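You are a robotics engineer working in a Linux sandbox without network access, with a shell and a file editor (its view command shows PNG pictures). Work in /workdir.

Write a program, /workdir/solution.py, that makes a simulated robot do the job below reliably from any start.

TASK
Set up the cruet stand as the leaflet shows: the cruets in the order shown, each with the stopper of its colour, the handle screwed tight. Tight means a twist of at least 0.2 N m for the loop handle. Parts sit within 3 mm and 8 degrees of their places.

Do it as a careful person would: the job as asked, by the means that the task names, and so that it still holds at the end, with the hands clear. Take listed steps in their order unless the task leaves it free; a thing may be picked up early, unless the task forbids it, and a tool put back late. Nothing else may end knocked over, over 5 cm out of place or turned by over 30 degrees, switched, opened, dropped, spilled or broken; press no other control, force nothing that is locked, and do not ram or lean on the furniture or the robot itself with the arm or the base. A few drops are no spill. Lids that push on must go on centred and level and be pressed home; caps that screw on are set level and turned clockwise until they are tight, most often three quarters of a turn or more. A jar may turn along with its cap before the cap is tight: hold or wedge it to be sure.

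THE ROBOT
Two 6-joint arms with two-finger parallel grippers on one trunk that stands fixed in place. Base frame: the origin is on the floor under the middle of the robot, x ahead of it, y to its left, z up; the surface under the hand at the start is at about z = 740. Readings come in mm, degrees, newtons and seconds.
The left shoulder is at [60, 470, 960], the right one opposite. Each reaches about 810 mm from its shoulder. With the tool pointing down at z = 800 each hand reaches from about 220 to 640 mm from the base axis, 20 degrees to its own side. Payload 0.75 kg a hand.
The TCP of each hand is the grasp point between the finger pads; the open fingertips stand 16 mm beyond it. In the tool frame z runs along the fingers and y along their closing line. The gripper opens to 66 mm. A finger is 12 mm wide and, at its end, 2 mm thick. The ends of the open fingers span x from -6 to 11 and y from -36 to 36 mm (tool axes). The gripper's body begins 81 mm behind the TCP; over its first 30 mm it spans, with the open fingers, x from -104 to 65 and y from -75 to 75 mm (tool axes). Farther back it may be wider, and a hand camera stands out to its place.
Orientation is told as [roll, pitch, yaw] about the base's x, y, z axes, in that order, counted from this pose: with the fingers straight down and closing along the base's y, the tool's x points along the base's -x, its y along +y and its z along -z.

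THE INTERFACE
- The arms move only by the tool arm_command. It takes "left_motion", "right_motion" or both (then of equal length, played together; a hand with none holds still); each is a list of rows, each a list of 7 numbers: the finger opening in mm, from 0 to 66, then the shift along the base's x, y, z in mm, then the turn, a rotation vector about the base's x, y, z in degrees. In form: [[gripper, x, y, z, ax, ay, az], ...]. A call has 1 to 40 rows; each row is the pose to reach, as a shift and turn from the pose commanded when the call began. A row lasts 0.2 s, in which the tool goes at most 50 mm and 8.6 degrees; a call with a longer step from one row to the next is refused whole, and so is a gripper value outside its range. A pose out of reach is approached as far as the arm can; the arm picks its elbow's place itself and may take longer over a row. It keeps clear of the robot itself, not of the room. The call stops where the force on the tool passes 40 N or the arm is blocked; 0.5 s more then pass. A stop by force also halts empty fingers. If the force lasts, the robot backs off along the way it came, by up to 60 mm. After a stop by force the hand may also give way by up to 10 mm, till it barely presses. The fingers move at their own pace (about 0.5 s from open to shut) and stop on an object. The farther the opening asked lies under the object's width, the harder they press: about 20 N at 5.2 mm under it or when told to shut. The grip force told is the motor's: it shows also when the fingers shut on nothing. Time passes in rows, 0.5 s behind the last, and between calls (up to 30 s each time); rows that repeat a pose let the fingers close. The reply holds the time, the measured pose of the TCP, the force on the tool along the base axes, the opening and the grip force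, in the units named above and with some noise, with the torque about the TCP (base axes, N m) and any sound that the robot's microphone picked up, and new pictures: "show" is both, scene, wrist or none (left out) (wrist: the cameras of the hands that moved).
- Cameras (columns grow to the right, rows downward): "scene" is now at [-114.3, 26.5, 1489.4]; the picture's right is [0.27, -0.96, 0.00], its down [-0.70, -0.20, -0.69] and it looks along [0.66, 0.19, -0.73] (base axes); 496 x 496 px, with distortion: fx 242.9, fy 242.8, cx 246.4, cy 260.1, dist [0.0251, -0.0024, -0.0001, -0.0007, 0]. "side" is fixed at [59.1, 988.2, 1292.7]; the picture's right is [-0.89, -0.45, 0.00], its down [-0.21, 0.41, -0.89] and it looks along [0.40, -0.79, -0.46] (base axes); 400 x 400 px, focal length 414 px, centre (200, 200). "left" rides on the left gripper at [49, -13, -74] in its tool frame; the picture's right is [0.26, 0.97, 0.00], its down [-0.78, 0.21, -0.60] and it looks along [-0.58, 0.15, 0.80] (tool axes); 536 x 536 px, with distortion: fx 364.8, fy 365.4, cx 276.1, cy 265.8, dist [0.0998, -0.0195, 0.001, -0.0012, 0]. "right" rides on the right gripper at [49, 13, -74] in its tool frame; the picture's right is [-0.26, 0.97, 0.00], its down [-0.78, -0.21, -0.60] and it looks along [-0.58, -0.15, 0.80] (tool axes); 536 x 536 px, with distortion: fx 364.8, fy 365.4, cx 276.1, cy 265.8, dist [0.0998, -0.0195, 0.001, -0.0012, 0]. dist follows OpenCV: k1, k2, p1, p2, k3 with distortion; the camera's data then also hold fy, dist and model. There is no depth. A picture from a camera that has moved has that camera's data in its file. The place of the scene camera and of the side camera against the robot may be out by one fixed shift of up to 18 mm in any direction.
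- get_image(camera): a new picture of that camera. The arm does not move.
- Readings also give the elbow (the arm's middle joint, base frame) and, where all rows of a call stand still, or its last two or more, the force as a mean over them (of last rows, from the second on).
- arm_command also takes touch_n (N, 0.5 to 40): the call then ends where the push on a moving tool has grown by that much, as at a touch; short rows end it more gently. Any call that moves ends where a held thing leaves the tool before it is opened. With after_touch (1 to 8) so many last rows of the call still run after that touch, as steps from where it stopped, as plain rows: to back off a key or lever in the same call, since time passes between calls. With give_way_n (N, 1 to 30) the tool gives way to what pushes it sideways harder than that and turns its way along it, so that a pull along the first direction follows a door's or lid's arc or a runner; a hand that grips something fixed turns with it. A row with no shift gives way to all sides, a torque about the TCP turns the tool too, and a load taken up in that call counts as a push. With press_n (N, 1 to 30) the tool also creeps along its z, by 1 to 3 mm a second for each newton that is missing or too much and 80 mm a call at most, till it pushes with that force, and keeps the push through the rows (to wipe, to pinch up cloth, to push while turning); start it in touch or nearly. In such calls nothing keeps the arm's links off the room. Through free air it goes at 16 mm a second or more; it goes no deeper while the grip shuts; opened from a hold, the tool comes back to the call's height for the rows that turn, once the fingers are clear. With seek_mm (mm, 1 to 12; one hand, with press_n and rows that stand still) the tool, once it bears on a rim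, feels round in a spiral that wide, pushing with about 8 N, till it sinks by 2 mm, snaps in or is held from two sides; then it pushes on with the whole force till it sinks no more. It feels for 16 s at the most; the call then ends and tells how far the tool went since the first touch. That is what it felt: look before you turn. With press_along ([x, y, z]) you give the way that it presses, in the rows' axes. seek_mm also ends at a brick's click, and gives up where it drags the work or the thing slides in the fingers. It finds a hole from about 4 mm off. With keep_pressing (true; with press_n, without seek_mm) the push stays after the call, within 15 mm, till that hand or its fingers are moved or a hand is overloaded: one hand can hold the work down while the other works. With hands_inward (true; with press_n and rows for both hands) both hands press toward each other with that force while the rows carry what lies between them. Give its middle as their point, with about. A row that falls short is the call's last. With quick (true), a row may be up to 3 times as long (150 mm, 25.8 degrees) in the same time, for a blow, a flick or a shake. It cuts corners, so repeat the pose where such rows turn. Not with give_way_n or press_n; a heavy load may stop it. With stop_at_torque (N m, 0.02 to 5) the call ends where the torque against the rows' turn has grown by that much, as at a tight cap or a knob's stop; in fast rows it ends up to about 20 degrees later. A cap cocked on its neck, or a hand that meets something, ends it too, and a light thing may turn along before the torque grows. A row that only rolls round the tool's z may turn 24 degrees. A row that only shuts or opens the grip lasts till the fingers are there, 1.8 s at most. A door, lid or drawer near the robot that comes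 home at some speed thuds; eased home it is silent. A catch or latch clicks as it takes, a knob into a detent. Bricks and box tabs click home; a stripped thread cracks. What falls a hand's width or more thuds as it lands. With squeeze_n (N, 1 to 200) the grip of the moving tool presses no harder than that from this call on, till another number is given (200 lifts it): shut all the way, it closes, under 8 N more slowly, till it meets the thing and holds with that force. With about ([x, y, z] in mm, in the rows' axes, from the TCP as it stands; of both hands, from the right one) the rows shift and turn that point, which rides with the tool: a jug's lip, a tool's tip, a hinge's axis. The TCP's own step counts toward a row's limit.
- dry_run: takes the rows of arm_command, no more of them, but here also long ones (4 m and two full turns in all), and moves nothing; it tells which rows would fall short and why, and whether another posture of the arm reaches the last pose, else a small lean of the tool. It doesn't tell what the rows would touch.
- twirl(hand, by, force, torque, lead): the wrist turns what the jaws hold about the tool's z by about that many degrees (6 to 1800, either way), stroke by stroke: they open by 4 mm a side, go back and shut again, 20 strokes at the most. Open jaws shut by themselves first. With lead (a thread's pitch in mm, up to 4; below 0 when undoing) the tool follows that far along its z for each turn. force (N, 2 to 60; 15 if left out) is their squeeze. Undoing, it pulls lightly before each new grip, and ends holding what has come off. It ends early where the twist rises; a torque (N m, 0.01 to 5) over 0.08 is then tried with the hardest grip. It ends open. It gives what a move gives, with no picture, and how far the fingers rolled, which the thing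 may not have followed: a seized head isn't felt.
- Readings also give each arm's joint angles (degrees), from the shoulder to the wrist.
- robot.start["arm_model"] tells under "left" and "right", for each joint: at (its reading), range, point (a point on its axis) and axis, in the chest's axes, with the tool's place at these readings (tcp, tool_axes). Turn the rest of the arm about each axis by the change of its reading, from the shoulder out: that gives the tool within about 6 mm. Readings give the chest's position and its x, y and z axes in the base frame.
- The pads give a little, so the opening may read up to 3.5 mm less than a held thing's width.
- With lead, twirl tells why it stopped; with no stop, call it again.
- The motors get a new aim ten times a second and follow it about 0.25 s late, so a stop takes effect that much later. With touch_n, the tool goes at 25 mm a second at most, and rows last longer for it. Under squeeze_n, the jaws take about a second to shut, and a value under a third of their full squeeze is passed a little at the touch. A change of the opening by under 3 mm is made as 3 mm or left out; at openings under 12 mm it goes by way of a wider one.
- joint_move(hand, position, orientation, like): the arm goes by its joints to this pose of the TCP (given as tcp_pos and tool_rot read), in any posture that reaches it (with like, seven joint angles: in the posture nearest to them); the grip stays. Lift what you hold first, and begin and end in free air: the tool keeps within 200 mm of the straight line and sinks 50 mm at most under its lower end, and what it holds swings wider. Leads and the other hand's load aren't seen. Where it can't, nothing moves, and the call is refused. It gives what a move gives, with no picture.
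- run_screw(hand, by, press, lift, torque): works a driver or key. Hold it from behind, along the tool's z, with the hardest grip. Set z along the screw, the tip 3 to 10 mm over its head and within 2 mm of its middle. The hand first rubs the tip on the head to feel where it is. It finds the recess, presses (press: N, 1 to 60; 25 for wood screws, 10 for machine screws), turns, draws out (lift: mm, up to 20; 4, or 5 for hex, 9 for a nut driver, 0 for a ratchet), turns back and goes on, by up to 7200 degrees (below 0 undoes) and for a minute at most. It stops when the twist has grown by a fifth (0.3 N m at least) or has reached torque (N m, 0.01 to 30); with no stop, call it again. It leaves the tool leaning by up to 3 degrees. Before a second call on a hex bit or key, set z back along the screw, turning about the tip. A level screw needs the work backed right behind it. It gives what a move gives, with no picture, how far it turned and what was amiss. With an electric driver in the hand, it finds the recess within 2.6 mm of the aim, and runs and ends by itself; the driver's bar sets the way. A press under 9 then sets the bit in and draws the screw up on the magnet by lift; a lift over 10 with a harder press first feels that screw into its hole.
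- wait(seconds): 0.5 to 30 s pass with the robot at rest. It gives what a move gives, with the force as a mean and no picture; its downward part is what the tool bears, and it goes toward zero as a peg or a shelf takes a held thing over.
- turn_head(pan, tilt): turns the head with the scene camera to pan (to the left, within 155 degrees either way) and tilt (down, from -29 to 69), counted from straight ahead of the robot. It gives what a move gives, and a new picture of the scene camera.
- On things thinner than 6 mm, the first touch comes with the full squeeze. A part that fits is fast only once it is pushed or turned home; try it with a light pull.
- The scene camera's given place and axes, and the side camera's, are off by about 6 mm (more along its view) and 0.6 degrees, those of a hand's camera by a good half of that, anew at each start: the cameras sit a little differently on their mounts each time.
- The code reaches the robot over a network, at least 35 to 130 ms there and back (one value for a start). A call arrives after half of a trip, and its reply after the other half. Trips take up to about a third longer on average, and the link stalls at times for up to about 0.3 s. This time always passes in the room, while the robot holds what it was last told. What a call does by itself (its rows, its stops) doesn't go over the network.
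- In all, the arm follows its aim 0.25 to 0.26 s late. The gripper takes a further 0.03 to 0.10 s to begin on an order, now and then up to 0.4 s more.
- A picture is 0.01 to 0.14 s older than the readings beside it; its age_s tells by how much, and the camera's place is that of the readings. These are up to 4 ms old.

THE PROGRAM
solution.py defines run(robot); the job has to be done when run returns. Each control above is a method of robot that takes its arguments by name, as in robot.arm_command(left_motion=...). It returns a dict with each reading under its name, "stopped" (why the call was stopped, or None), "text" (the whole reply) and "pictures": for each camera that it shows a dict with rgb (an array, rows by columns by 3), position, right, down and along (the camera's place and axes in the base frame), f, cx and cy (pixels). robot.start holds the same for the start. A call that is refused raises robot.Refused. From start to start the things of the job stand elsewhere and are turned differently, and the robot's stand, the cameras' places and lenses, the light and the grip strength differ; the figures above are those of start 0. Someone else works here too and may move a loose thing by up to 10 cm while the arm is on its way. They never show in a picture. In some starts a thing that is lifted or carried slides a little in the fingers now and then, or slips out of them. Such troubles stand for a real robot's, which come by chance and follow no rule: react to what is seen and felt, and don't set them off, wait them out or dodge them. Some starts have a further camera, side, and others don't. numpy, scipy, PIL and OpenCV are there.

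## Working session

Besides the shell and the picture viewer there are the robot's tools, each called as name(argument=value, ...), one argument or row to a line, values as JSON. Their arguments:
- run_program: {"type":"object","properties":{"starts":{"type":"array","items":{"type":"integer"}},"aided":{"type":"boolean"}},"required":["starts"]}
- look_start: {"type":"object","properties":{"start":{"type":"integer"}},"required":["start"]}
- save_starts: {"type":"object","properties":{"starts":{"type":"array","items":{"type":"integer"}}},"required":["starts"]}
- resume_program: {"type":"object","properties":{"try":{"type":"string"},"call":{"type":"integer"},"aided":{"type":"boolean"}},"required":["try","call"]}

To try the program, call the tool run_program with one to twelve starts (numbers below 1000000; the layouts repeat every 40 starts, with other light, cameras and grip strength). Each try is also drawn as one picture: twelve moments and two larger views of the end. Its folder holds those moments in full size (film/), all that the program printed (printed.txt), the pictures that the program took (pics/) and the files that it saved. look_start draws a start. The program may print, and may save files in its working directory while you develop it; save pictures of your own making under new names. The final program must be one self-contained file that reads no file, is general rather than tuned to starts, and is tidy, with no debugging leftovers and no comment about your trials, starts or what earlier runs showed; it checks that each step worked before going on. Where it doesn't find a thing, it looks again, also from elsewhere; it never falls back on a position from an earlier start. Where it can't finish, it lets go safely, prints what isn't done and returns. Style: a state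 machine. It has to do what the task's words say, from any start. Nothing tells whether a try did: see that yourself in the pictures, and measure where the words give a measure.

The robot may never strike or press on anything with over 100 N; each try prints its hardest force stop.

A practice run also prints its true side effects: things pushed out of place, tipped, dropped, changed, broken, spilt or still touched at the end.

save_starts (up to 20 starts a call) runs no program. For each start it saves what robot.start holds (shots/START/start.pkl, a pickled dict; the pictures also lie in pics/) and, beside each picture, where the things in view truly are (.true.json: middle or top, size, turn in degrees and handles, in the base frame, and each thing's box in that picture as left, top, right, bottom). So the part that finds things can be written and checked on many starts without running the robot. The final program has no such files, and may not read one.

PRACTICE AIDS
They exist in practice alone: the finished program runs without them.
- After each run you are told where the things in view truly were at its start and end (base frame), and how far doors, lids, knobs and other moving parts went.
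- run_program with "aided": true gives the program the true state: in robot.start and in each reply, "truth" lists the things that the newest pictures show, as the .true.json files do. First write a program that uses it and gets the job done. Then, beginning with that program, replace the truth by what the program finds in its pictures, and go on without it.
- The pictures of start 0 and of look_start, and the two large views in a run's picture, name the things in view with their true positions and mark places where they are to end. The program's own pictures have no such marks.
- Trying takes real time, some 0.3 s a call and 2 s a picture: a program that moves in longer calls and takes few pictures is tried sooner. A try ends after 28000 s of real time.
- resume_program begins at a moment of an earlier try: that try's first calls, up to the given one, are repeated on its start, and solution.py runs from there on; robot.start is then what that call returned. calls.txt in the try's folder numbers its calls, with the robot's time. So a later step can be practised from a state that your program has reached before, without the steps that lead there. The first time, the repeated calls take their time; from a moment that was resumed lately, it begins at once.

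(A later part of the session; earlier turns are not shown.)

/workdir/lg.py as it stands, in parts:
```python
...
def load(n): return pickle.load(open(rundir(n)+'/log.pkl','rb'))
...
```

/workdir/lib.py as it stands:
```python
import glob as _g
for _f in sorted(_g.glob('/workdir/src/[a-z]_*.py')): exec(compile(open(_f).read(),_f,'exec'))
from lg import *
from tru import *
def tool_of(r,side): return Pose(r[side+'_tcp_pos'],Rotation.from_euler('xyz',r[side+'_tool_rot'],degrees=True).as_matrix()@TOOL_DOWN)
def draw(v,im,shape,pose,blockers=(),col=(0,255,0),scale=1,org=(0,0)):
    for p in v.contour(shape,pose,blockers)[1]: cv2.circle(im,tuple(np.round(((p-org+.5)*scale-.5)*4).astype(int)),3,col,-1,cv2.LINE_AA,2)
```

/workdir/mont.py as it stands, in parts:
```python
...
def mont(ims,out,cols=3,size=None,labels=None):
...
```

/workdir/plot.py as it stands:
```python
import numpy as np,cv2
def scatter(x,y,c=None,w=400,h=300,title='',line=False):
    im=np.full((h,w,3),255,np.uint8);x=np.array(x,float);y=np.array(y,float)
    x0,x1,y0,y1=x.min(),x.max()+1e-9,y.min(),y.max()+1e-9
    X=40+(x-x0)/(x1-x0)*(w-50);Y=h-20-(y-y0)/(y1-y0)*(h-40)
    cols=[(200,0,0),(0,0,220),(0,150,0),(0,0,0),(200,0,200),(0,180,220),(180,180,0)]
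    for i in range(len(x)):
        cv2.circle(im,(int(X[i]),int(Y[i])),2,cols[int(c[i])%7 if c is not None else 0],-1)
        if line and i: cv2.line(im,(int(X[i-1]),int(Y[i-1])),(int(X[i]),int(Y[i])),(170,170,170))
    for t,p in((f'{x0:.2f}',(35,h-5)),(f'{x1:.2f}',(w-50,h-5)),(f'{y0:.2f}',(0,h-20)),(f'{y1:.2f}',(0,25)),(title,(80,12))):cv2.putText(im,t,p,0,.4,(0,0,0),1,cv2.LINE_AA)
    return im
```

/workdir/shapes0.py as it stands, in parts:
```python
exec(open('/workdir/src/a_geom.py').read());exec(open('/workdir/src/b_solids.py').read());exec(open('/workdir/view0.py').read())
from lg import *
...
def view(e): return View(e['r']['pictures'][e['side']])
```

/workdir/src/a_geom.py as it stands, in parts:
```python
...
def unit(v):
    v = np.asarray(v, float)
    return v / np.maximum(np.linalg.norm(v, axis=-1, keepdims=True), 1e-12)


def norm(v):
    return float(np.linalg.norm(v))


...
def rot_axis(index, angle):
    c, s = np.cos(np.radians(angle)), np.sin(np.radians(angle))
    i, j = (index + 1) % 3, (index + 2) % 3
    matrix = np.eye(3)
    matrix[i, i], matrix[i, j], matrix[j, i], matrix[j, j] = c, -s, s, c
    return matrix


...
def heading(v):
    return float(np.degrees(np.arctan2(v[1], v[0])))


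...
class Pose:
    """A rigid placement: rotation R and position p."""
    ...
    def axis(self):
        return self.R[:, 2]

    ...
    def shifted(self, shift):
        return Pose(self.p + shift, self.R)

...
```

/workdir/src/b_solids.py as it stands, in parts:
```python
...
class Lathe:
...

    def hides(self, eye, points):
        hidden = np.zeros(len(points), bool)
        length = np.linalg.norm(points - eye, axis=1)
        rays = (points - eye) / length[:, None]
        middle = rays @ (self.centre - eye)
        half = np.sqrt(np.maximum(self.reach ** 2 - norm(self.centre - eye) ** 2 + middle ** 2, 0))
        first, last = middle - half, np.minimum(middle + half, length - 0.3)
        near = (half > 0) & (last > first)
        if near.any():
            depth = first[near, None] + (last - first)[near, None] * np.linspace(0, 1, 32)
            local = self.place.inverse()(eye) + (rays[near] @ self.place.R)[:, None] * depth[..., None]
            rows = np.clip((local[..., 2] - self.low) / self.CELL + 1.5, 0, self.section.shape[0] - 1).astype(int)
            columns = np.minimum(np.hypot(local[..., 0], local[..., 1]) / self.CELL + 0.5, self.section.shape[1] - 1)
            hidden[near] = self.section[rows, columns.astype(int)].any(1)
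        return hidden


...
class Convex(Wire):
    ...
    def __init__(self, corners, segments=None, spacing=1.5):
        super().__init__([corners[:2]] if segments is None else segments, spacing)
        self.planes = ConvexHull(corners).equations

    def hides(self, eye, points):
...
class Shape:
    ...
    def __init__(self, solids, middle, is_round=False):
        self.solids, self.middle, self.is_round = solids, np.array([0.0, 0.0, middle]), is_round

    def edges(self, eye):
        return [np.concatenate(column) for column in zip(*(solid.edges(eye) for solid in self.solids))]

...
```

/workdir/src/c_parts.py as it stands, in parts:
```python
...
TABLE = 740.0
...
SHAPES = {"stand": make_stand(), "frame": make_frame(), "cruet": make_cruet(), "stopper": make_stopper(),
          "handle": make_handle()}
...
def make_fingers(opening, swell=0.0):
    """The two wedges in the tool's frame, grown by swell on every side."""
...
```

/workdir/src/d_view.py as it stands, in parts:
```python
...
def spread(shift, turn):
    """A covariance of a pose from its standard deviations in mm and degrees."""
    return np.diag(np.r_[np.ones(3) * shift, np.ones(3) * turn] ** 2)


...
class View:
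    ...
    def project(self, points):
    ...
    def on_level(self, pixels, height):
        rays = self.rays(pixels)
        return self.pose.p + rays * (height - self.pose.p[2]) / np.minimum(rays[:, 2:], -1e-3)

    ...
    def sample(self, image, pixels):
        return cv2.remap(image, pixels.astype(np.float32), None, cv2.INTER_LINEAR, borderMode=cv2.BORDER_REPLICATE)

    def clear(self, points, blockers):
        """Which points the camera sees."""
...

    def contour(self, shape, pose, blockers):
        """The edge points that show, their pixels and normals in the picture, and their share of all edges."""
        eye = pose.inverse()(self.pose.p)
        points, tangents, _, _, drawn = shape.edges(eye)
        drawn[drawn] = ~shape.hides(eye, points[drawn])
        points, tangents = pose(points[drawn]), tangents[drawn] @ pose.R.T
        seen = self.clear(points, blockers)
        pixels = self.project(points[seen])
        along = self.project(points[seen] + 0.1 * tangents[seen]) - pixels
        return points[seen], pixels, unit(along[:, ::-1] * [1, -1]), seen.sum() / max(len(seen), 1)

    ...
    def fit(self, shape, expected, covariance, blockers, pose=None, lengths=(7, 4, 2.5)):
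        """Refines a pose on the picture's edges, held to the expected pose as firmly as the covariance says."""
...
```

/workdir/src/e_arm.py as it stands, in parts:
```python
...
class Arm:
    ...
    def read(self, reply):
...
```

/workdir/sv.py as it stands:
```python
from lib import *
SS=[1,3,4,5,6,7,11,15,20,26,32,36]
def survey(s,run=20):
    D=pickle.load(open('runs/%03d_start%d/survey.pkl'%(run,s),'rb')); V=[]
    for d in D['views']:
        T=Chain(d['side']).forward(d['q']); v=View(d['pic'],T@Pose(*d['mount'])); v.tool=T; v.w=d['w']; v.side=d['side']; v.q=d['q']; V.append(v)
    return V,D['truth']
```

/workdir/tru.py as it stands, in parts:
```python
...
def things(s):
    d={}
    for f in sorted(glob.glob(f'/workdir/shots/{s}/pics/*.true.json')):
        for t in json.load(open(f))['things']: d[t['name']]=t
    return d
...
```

View /workdir/v/a.jpg

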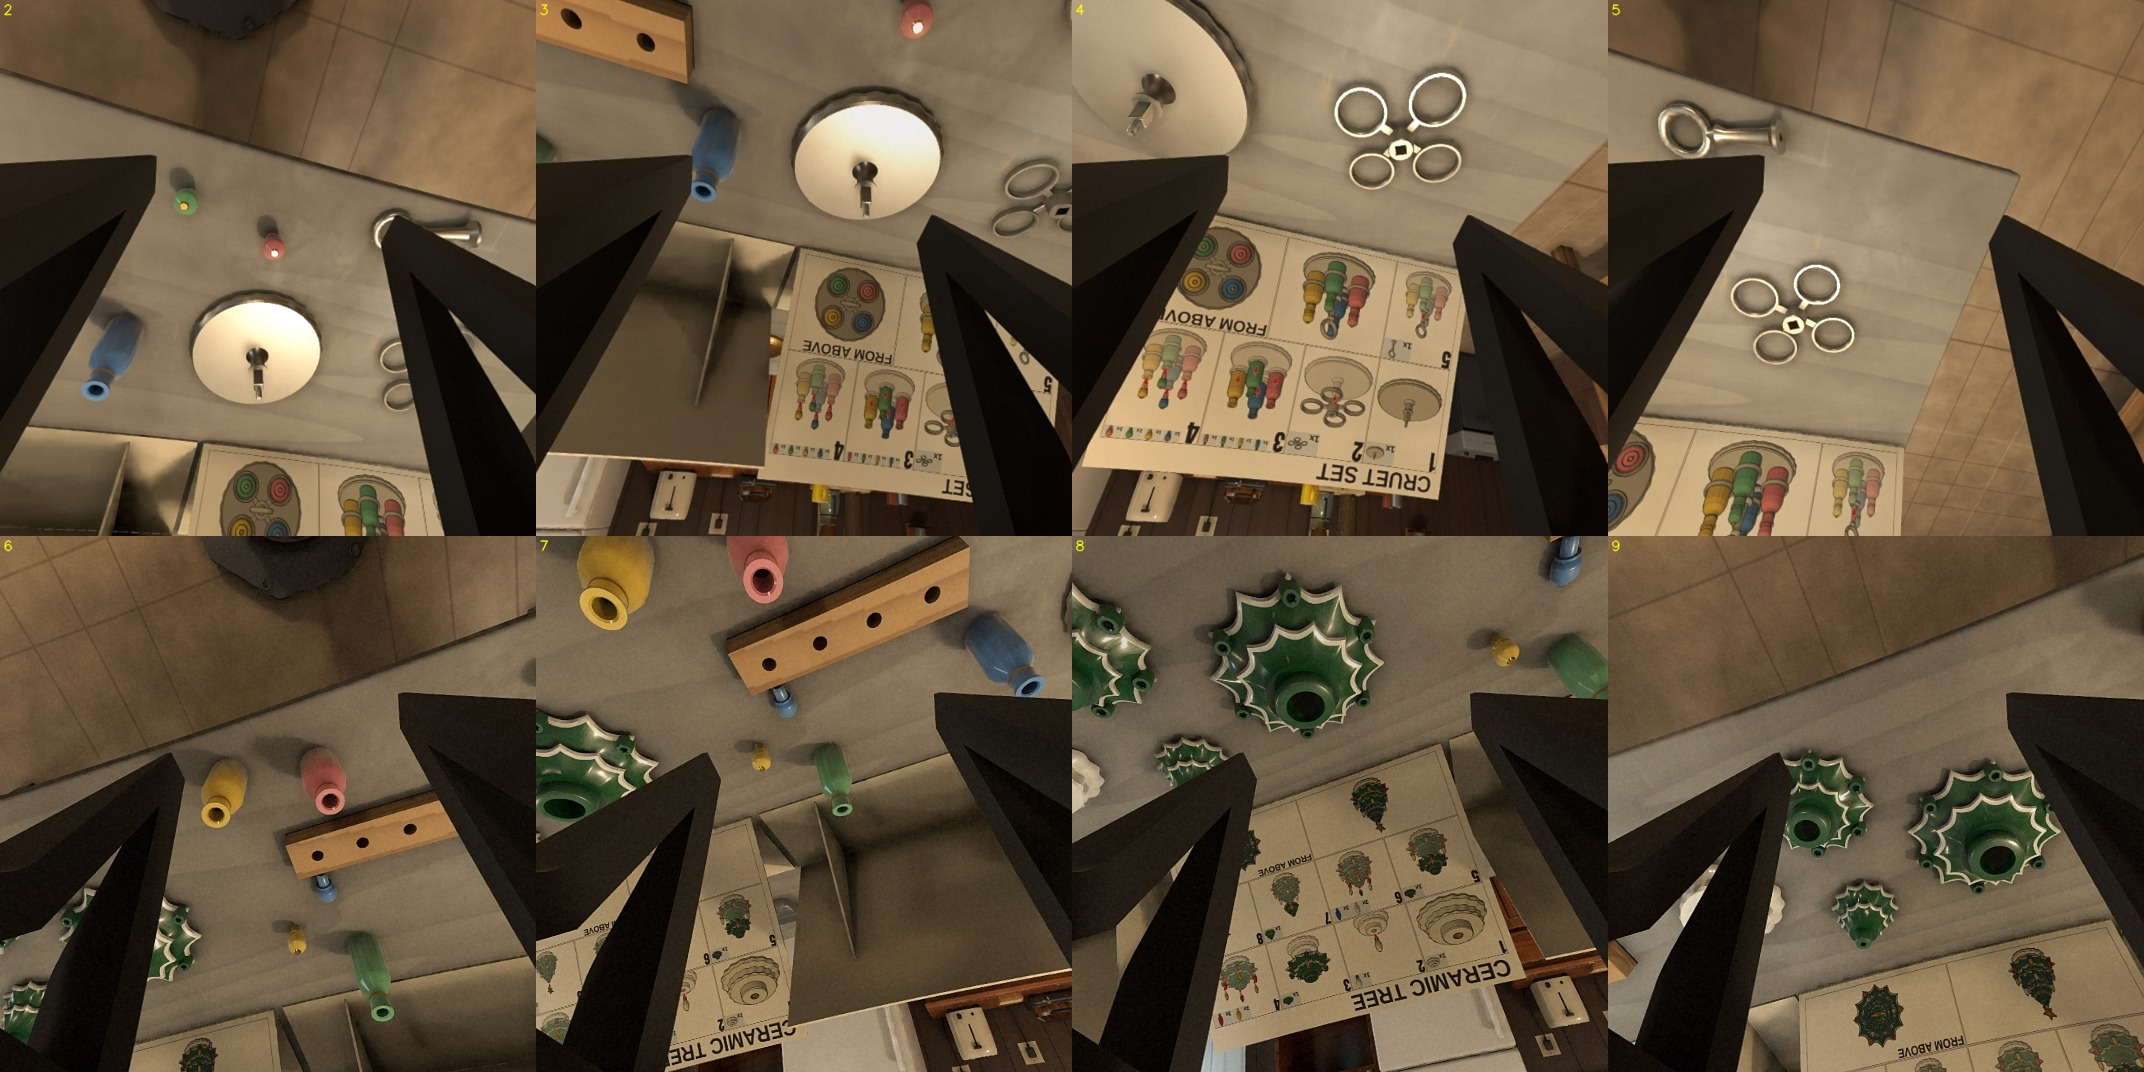

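```bash
cd /workdir
cat > src/g_find.py <<'E'


# ---------------------------------------------------------------- finding things anywhere in a picture

TINTS = {"blue": (-0.32, 0.37), "yellow": (0.11, -0.65), "green": (-0.38, -0.19), "pink": (0.41, 0.06)}
LYING = {"cruet": (90.0, 18.6), "stopper": (76.0, 4.9), "handle": (96.0, 13.8)}  # lean of the axis, height of the foot


def resting(kind, place, yaw, lying=False):
    """The pose of a thing on the table with its middle over place; lying, its top points along yaw."""
    lean, height = LYING[kind] if lying else (0.0, 0.0)
    R = rot_axis(2, yaw) @ rot_axis(1, lean)
    return Pose([*(place[:2] - R[:2] @ SHAPES[kind].middle), TABLE + height], R)


def table_grid(step, low=(200, -560), high=(800, 700), height=0.0):
    x, y = np.meshgrid(np.arange(low[0], high[0], step), np.arange(low[1], high[1], step), indexing="ij")
    return np.stack([x, y, np.full(x.shape, TABLE + height)], -1)


def log_colours(view):
    """Each pixel's red and blue against its green, and its brightness, as logarithms."""
    red, green, blue = np.moveaxis(np.log(cv2.GaussianBlur(view.smooth, (0, 0), 1.0) + 6), 2, 0)
    return np.dstack([red - green, blue - green, (red + green + blue) / 3])


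def table_colour(view, blockers):
    points = table_grid(8, (350, -400), (580, 400)).reshape(-1, 3)
    return np.median(view.sample(log_colours(view), view.project(points[view.clear(points, blockers)])[None])[0], axis=0)


def colour_mask(tints, colour):
    way = unit(TINTS[colour])
    along, across = tints[..., :2] @ way, abs(tints[..., :2] @ [way[1], -way[0]])
    mask = (along > 0.45 * norm(TINTS[colour])) & (across < 0.35 * along + 0.03)
    return cv2.morphologyEx(mask.astype(np.uint8), cv2.MORPH_CLOSE, np.ones((3, 3), np.uint8))


def find_coloured(view, kind, mask, blockers):
    """Poses, standing or lying, in which a cruet or stopper covers one of the mask's blobs."""
    shape, found = SHAPES[kind], []
    open_view = ~view.silhouette(blockers)
    count, labels, stats, centres = cv2.connectedComponentsWithStats(mask & open_view)
    for label in range(1, count):
        middle = view.on_level(centres[label], TABLE + 20)[0]
        scale = view.focal[0] / norm(middle - view.pose.p)
        if not (on_bench(middle) and 0.2 < stats[label, 4] / scale ** 2 / shape.area < 2.5):
            continue
        blob, fits = labels == label, []
        for lying, yaw in [(False, 0)] + [(True, yaw) for yaw in range(0, 360, 30)]:
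            pose = resting(kind, middle, yaw, lying)
            for _ in range(3):
                cover = view.silhouette([(shape, pose)]) & open_view
                moments = cv2.moments(cover.astype(np.uint8))
                if moments["m00"] == 0:
                    break
                pixels = [centres[label], np.array([moments["m10"], moments["m01"]]) / moments["m00"]]
                goal, now = view.on_level(pixels, pose(shape.middle)[2])
                pose = pose.shifted(goal - now)
            fits.append(((cover & blob).sum() / (cover | blob).sum(), pose))
        found += [fits[0]] + sorted(fits[1:], key=lambda fit: -fit[0])[:2]
    return [(overlap, pose) for overlap, pose in found if overlap > 0.45]


def on_bench(point):
    return 200 < point[0] < 780 and -540 < point[1] < 680
E
python3 - <<'E'
import re
p='/workdir/src/b_solids.py'; s=open(p).read()
s=s.replace('''    def hides(self, eye, points):
        hidden = np.zeros(len(points), bool)
        length''','''    def pieces(self):
        """Sets of points whose convex hulls together make up the solid's surface."""
        angles = np.arange(20) * np.pi / 10
        circles = [self.place(np.c_[r * np.cos(angles), r * np.sin(angles), z + 0 * angles]) for r, z in self.profile]
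        return [np.r_[a, b] for a, b in zip(circles, circles[1:])]

    def hides(self, eye, points):
        hidden = np.zeros(len(points), bool)
        length''')
s=s.replace('''    def hides(self, eye, points):
        return np.zeros(len(points), bool)
''','''    def pieces(self):
        return []

    def hides(self, eye, points):
        return np.zeros(len(points), bool)
''')
s=s.replace('''        self.planes = ConvexHull(corners).equations
''','''        self.corners, self.planes = corners, ConvexHull(corners).equations

    def pieces(self):
        return [self.corners]
''')
s=s.replace('''np.array([0.0, 0.0, middle]), is_round
''','''np.array([0.0, 0.0, middle]), is_round
        self.pieces = [piece for solid in solids for piece in solid.pieces()]
        self.area = np.ptp(np.concatenate(self.pieces), axis=0)[1:].prod()
''')
open(p,'w').write(s)
p='/workdir/src/d_view.py'; s=open(p).read()
s=s.replace('''    def contour(self''','''    def silhouette(self, bodies):
        """The pixels that these (shape, pose) pairs cover, holes and all."""
        mask = np.zeros((self.size, self.size), np.uint8)
        for shape, pose in bodies:
            pixels = np.round(self.project(pose(np.concatenate(shape.pieces))) * 8).astype(np.int32)
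            for piece in np.split(pixels, np.cumsum([len(piece) for piece in shape.pieces])[:-1]):
                cv2.fillConvexPoly(mask, cv2.convexHull(piece), 1, shift=3)
        return mask.astype(bool)

    def contour(self''')
open(p,'w').write(s)
E
cat > t13.py <<'E'
from sv import *
import time
ims=[]
for s in [1,3]:
    V,T=survey(s)
    for v in V[2:]:
        F=[(make_fingers(v.w,1),v.tool)]
        tc=table_colour(v,F); t=log_colours(v)-tc
        im=gam(v.rgb[...,::-1].copy())//2
        for c,col in zip(TINTS,[(255,80,0),(0,255,255),(0,255,0),(200,0,255)]): im[colour_mask(t,c)>0]=col
        im[v.silhouette(F)]//=3
        ims.append(im); print(s,tc)
mont(ims,'v/a.jpg',4,400)
E
python3 t13.py
```

```text
1 [ 0.14 -0.23  4.8 ]
1 [ 0.14 -0.23  4.72]
1 [ 0.12 -0.22  5.02]
1 [ 0.12 -0.21  4.91]
1 [ 0.16 -0.25  4.61]
1 [ 0.15 -0.24  4.67]
1 [ 0.14 -0.24  4.6 ]
1 [ 0.13 -0.24  4.66]
3 [ 0.17 -0.23  4.78]
3 [ 0.18 -0.24  4.78]
3 [ 0.18 -0.24  4.82]
3 [ 0.17 -0.23  4.86]
3 [ 0.12 -0.2   4.73]
3 [ 0.11 -0.21  4.7 ]
3 [ 0.12 -0.21  4.56]
3 [ 0.12 -0.21  4.54]
```

View /workdir/v/a.jpg

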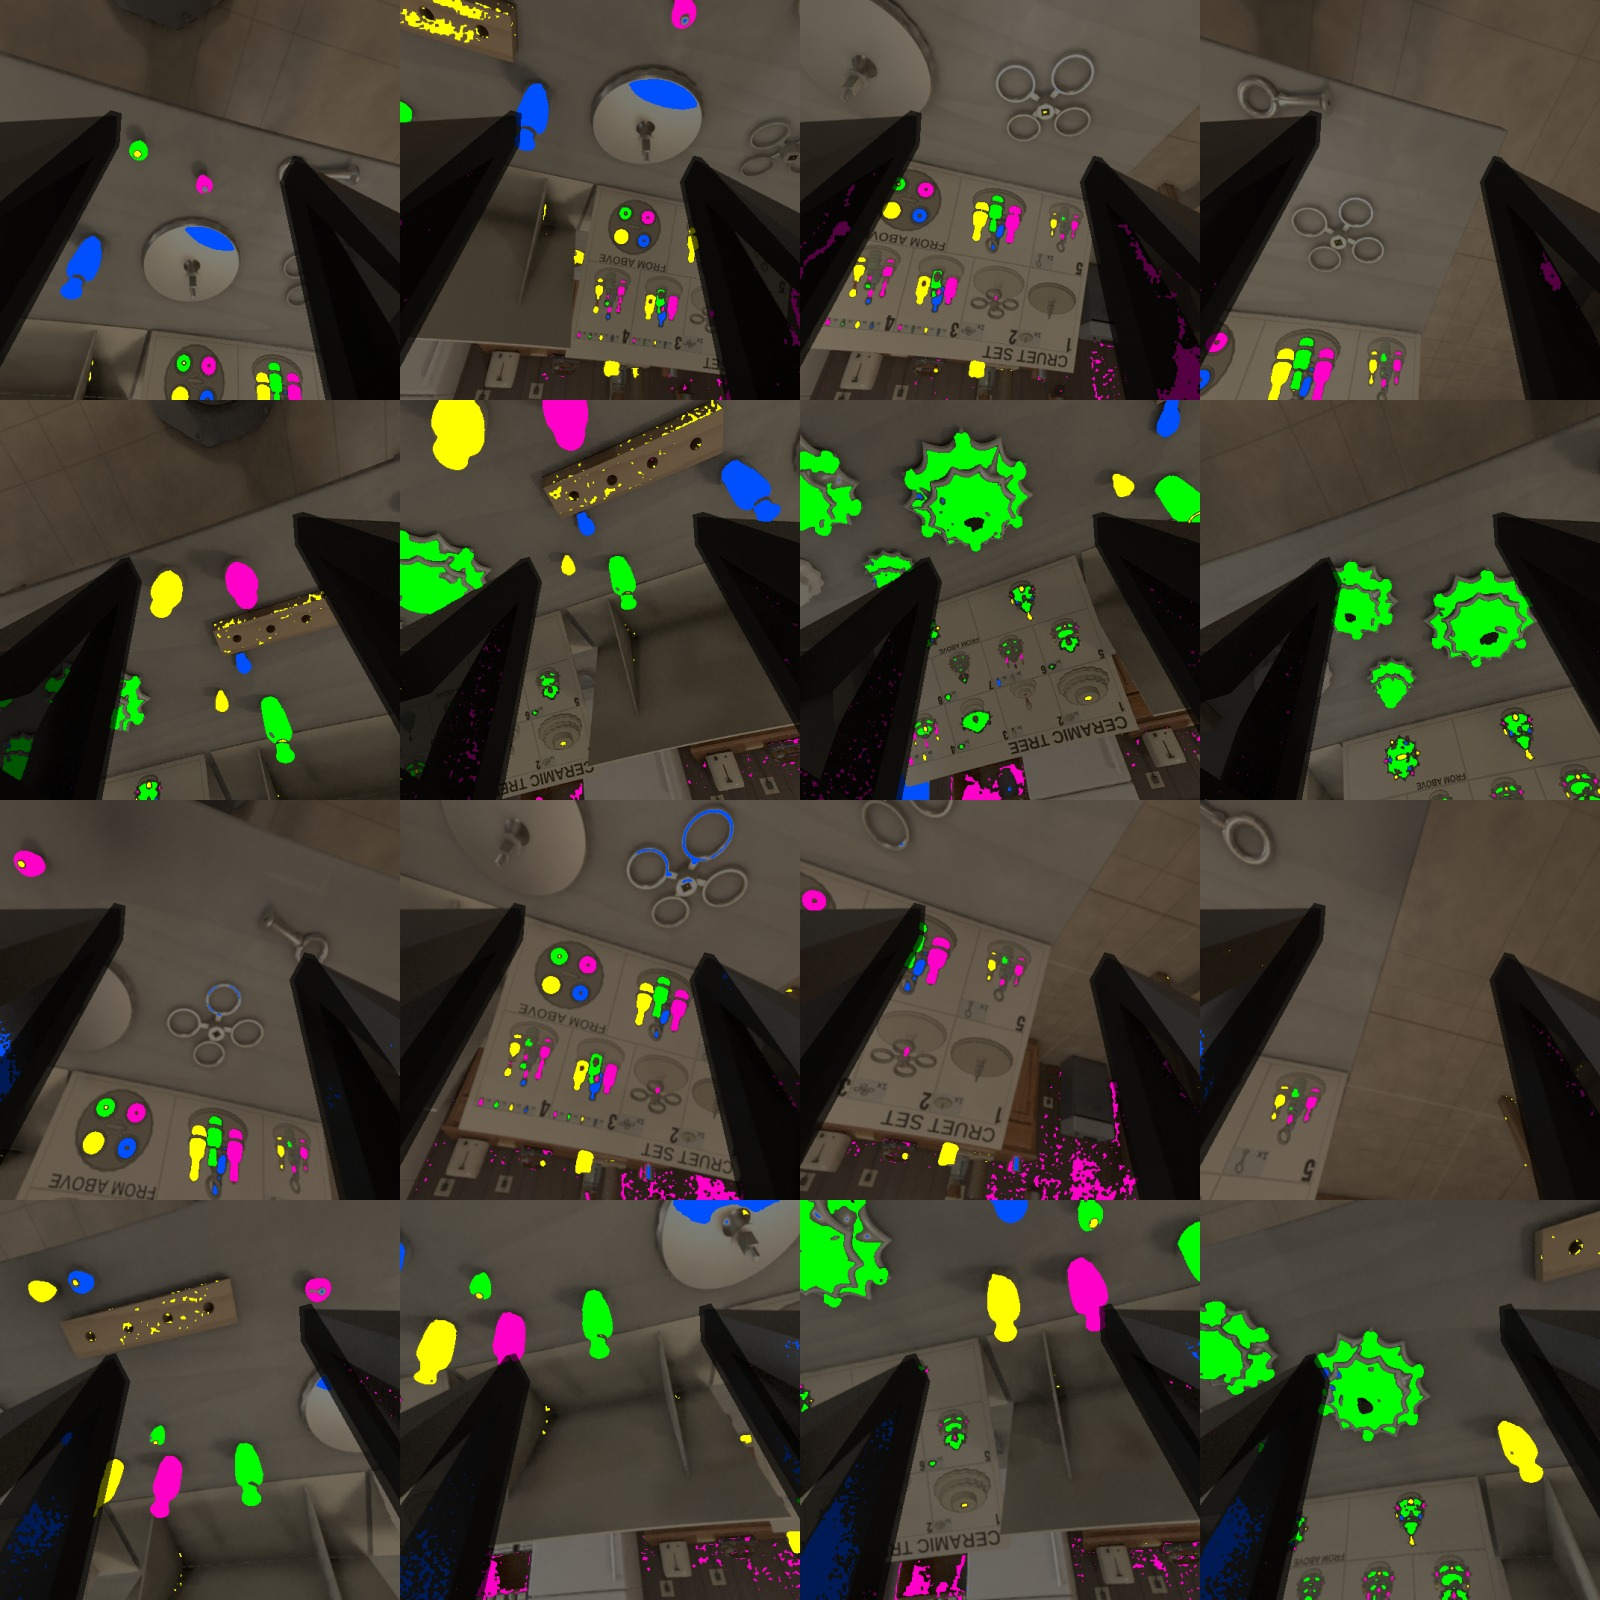

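```bash
cd /workdir && python3 - <<'E'
p='/workdir/src/g_find.py'; s=open(p).read()
a=s.index('def colour_mask'); b=s.index('def on_bench')
s=s[:a]+'''def colour_mask(view, table, colour):
    tints, way = log_colours(view) - table, unit(TINTS[colour])
    along, across = tints[..., :2] @ way, abs(tints[..., :2] @ [way[1], -way[0]])
    mask = (along > 0.55 * norm(TINTS[colour])) & (across < 0.35 * along + 0.03) & (view.smooth.min(2) < 200)
    return cv2.morphologyEx(mask.astype(np.uint8), cv2.MORPH_CLOSE, np.ones((5, 5), np.uint8))


def centroid(mask):
    moments = cv2.moments(mask.view(np.uint8))
    return np.array([moments["m10"], moments["m01"]]) / max(moments["m00"], 1)


def find_coloured(view, kind, mask, blockers):
    """Poses, standing or lying, in which a cruet or stopper covers blobs of the mask, each with its overlap."""
    shape, found = SHAPES[kind], []
    open_view = ~view.silhouette(blockers)
    count, labels, stats, centres = cv2.connectedComponentsWithStats(mask & open_view)
    for label in range(1, count):
        middle = view.on_level(centres[label], TABLE + 20)[0]
        scale = view.focal[0] / norm(middle - view.pose.p)
        if not (on_bench(middle) and 0.15 < stats[label, 4] / scale ** 2 / shape.area < 2):
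            continue
        fits = []
        for lying, yaw in [(False, 0)] + [(True, yaw) for yaw in range(0, 360, 30)]:
            pose, blob = resting(kind, middle, yaw, lying), labels == label
            for _ in range(3):
                cover = view.silhouette([(shape, pose)]) & open_view
                for other in np.flatnonzero(np.bincount(labels[cover], minlength=count) > stats[:, 4] / 2):
                    blob |= labels == other
                overlap = np.count_nonzero(cover & blob) / np.count_nonzero(cover | blob)
                goal, now = view.on_level([centroid(blob), centroid(cover)], pose(shape.middle)[2])
                pose = pose.shifted(goal - now)
            fits.append((overlap, pose))
        found += [fits[0]] + sorted(fits[1:], key=lambda fit: -fit[0])[:2]
    return [(overlap, pose) for overlap, pose in found if overlap > 0.5]


'''+s[b:]
open(p,'w').write(s)
E
cat > t14.py <<'E'
from sv import *
import time
out=[]
for s in SS:
    V,T=survey(s); t0=time.time()
    for i,v in enumerate(V):
        if i<2: continue
        F=[(make_fingers(v.w,1),v.tool)]
        if i in(2,6): tc=table_colour(v,F)
        for c in TINTS:
            m=colour_mask(v,tc,c)
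            for k in('cruet','stopper'):
                t=T[c+' '+k]
                for o,p in find_coloured(v,k,m,F):
                    sh=SHAPES[k]; lying=p.axis[2]<.5
                    g=v.fit(sh,p,spread([10,10,5],[2,2,12 if lying else 2]),F)
                    d=norm((p(sh.middle)-t['centre'])[:2]); ok=d<35 and lying==(t['tilt']>45)
                    lum=np.median((log_colours(v)-tc)[...,2][v.silhouette([(sh,p)])&(m>0)])
                    out.append((s,i,c,k,lying,round(o,2),round(g.match,2),round(g.share,2),round(d),ok,round(float(lum),2),p(sh.middle).round()[:2],round(heading(p.axis))))
    print(s,round(time.time()-t0,1),end='; ')
pickle.dump(out,open('/tmp/c.pkl','wb'))
from plot import scatter
ims=[]
for k in('cruet','stopper'):
    o=[x for x in out if x[3]==k]
    ims.append(scatter([x[5] for x in o],[x[6] for x in o],[2 if x[9] else (0 if x[8]<35 else 1) for x in o],700,600,k+' overlap vs match'))
cv2.imwrite('v/a.png',np.hstack(ims))
E
python3 t14.py
```

```text
1 2.7; 3 3.9; 4 3.8; 5 3.7; 6 4.6; 7 4.2; 11 5.0; 15 4.4; 20 4.1; 26 3.8; 32 4.3; 36 5.2; 
```

View /workdir/v/a.png

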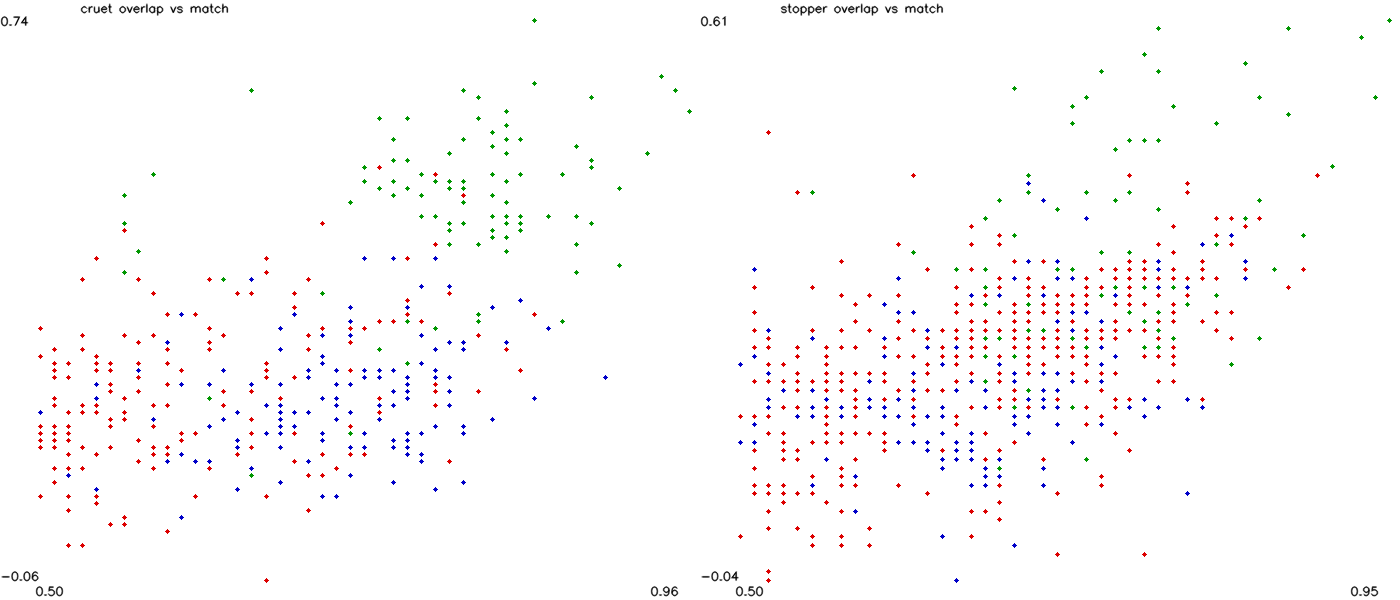

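```bash
cd /workdir && cat > t15.py <<'E'
from sv import *
out=pickle.load(open('/tmp/c.pkl','rb'))
wall={s:things(s)['cruet leaflet']['centre'][0]-96 if 'cruet leaflet' in things(s) else 0 for s in SS}
print(wall)
o=[x for x in out if x[8]>=35 and x[11][0]<wall[x[0]]-20 and x[5]+x[6]>.9]
for x in sorted(o,key=lambda x:-x[5]-x[6])[:22]: print(x)
print('worst best-true')
B=[]
for s in SS:
    for c in TINTS:
        for k in('cruet','stopper'):
            o=[x for x in out if x[0]==s and x[2:4]==(c,k) and x[9]]
            B.append(max(o,key=lambda x:x[5]+x[6]) if o else (s,0,c,k,0,0,0))
for x in sorted(B,key=lambda x:x[5]+x[6])[:14]: print(x)
E
python3 t15.py
```

```text
{1: 0, 3: 0, 4: 631.0, 5: 0, 6: 0, 7: 0, 11: 0, 15: 628.0, 20: 0, 26: 0, 32: 0, 36: 0}
(15, 6, 'blue', 'cruet', np.False_, np.float64(0.8), 0.49, np.float64(1.0), 36, False, -0.32, array([ 553., -300.]), 0)
(15, 7, 'blue', 'cruet', np.False_, np.float64(0.83), 0.46, np.float64(0.95), 54, False, -0.35, array([ 565., -328.]), 0)
(4, 7, 'pink', 'stopper', np.True_, np.float64(0.84), 0.38, np.float64(0.45), 210, False, 0.36, array([ 440., -145.]), 60)
(4, 7, 'pink', 'stopper', np.True_, np.float64(0.83), 0.36, np.float64(0.4), 218, False, 0.35, array([ 442., -136.]), -90)
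(15, 8, 'yellow', 'stopper', np.False_, np.float64(0.8), 0.32, np.float64(0.41), 285, False, -0.14, array([ 533., -146.]), 0)
(15, 6, 'blue', 'cruet', np.True_, np.float64(0.84), 0.24, np.float64(1.0), 73, False, -0.33, array([ 587., -323.]), -30)
(4, 7, 'pink', 'stopper', np.False_, np.float64(0.77), 0.29, np.float64(0.4), 212, False, 0.34, array([ 436., -138.]), 0)
(4, 6, 'green', 'stopper', np.False_, np.float64(0.74), 0.3, np.float64(0.47), 199, False, -0.01, array([327.,  46.]), 0)
(15, 8, 'yellow', 'stopper', np.True_, np.float64(0.79), 0.24, np.float64(0.46), 288, False, -0.15, array([ 540., -141.]), -150)
(4, 6, 'green', 'stopper', np.True_, np.float64(0.79), 0.22, np.float64(0.5), 200, False, -0.03, array([330.,  54.]), -120)
(4, 6, 'green', 'stopper', np.True_, np.float64(0.8), 0.19, np.float64(0.54), 199, False, -0.04, array([330.,  50.]), -150)
(15, 6, 'blue', 'stopper', np.False_, np.float64(0.67), 0.29, np.float64(1.0), 36, False, -0.5, array([ 313., -355.]), 0)
(4, 7, 'yellow', 'cruet', np.True_, np.float64(0.71), 0.24, np.float64(1.0), 36, False, -0.02, array([ 494., -220.]), -30)
(15, 6, 'blue', 'cruet', np.True_, np.float64(0.74), 0.2, np.float64(1.0), 50, False, -0.34, array([ 566., -311.]), 150)
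worst best-true
(4, 0, 'blue', 'stopper', 0, 0, 0)
(5, 0, 'yellow', 'stopper', 0, 0, 0)
(5, 0, 'green', 'cruet', 0, 0, 0)
(6, 0, 'pink', 'stopper', 0, 0, 0)
(15, 0, 'blue', 'stopper', 0, 0, 0)
(3, 8, 'blue', 'cruet', np.False_, np.float64(0.5), 0.15, np.float64(0.36), 8, np.True_, 0.02, array([ 447., -328.]), 0)
(32, 7, 'green', 'stopper', np.False_, np.float64(0.73), 0.24, np.float64(1.0), 10, np.True_, -0.11, array([ 540., -102.]), 0)
(26, 7, 'blue', 'stopper', np.False_, np.float64(0.7), 0.28, np.float64(1.0), 12, np.True_, -0.32, array([ 561., -390.]), 0)
(26, 7, 'pink', 'stopper', np.False_, np.float64(0.75), 0.23, np.float64(1.0), 11, np.True_, -0.26, array([ 610., -383.]), 0)
(26, 6, 'green', 'stopper', np.False_, np.float64(0.67), 0.32, np.float64(1.0), 11, np.True_, -0.03, array([ 414., -110.]), 0)
(15, 8, 'blue', 'cruet', np.False_, np.float64(0.76), 0.25, np.float64(1.0), 9, np.True_, -0.22, array([ 517., -312.]), 0)
(1, 6, 'yellow', 'stopper', np.False_, np.float64(0.8), 0.24, np.float64(1.0), 24, np.True_, -0.12, array([ 632., -202.]), 0)
(15, 7, 'green', 'stopper', np.False_, np.float64(0.68), 0.36, np.float64(1.0), 20, np.True_, -0.05, array([ 464., -141.]), 0)
(15, 7, 'pink', 'stopper', np.False_, np.float64(0.77), 0.27, np.float64(1.0), 17, np.True_, -0.11, array([567.,  67.]), 0)
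```

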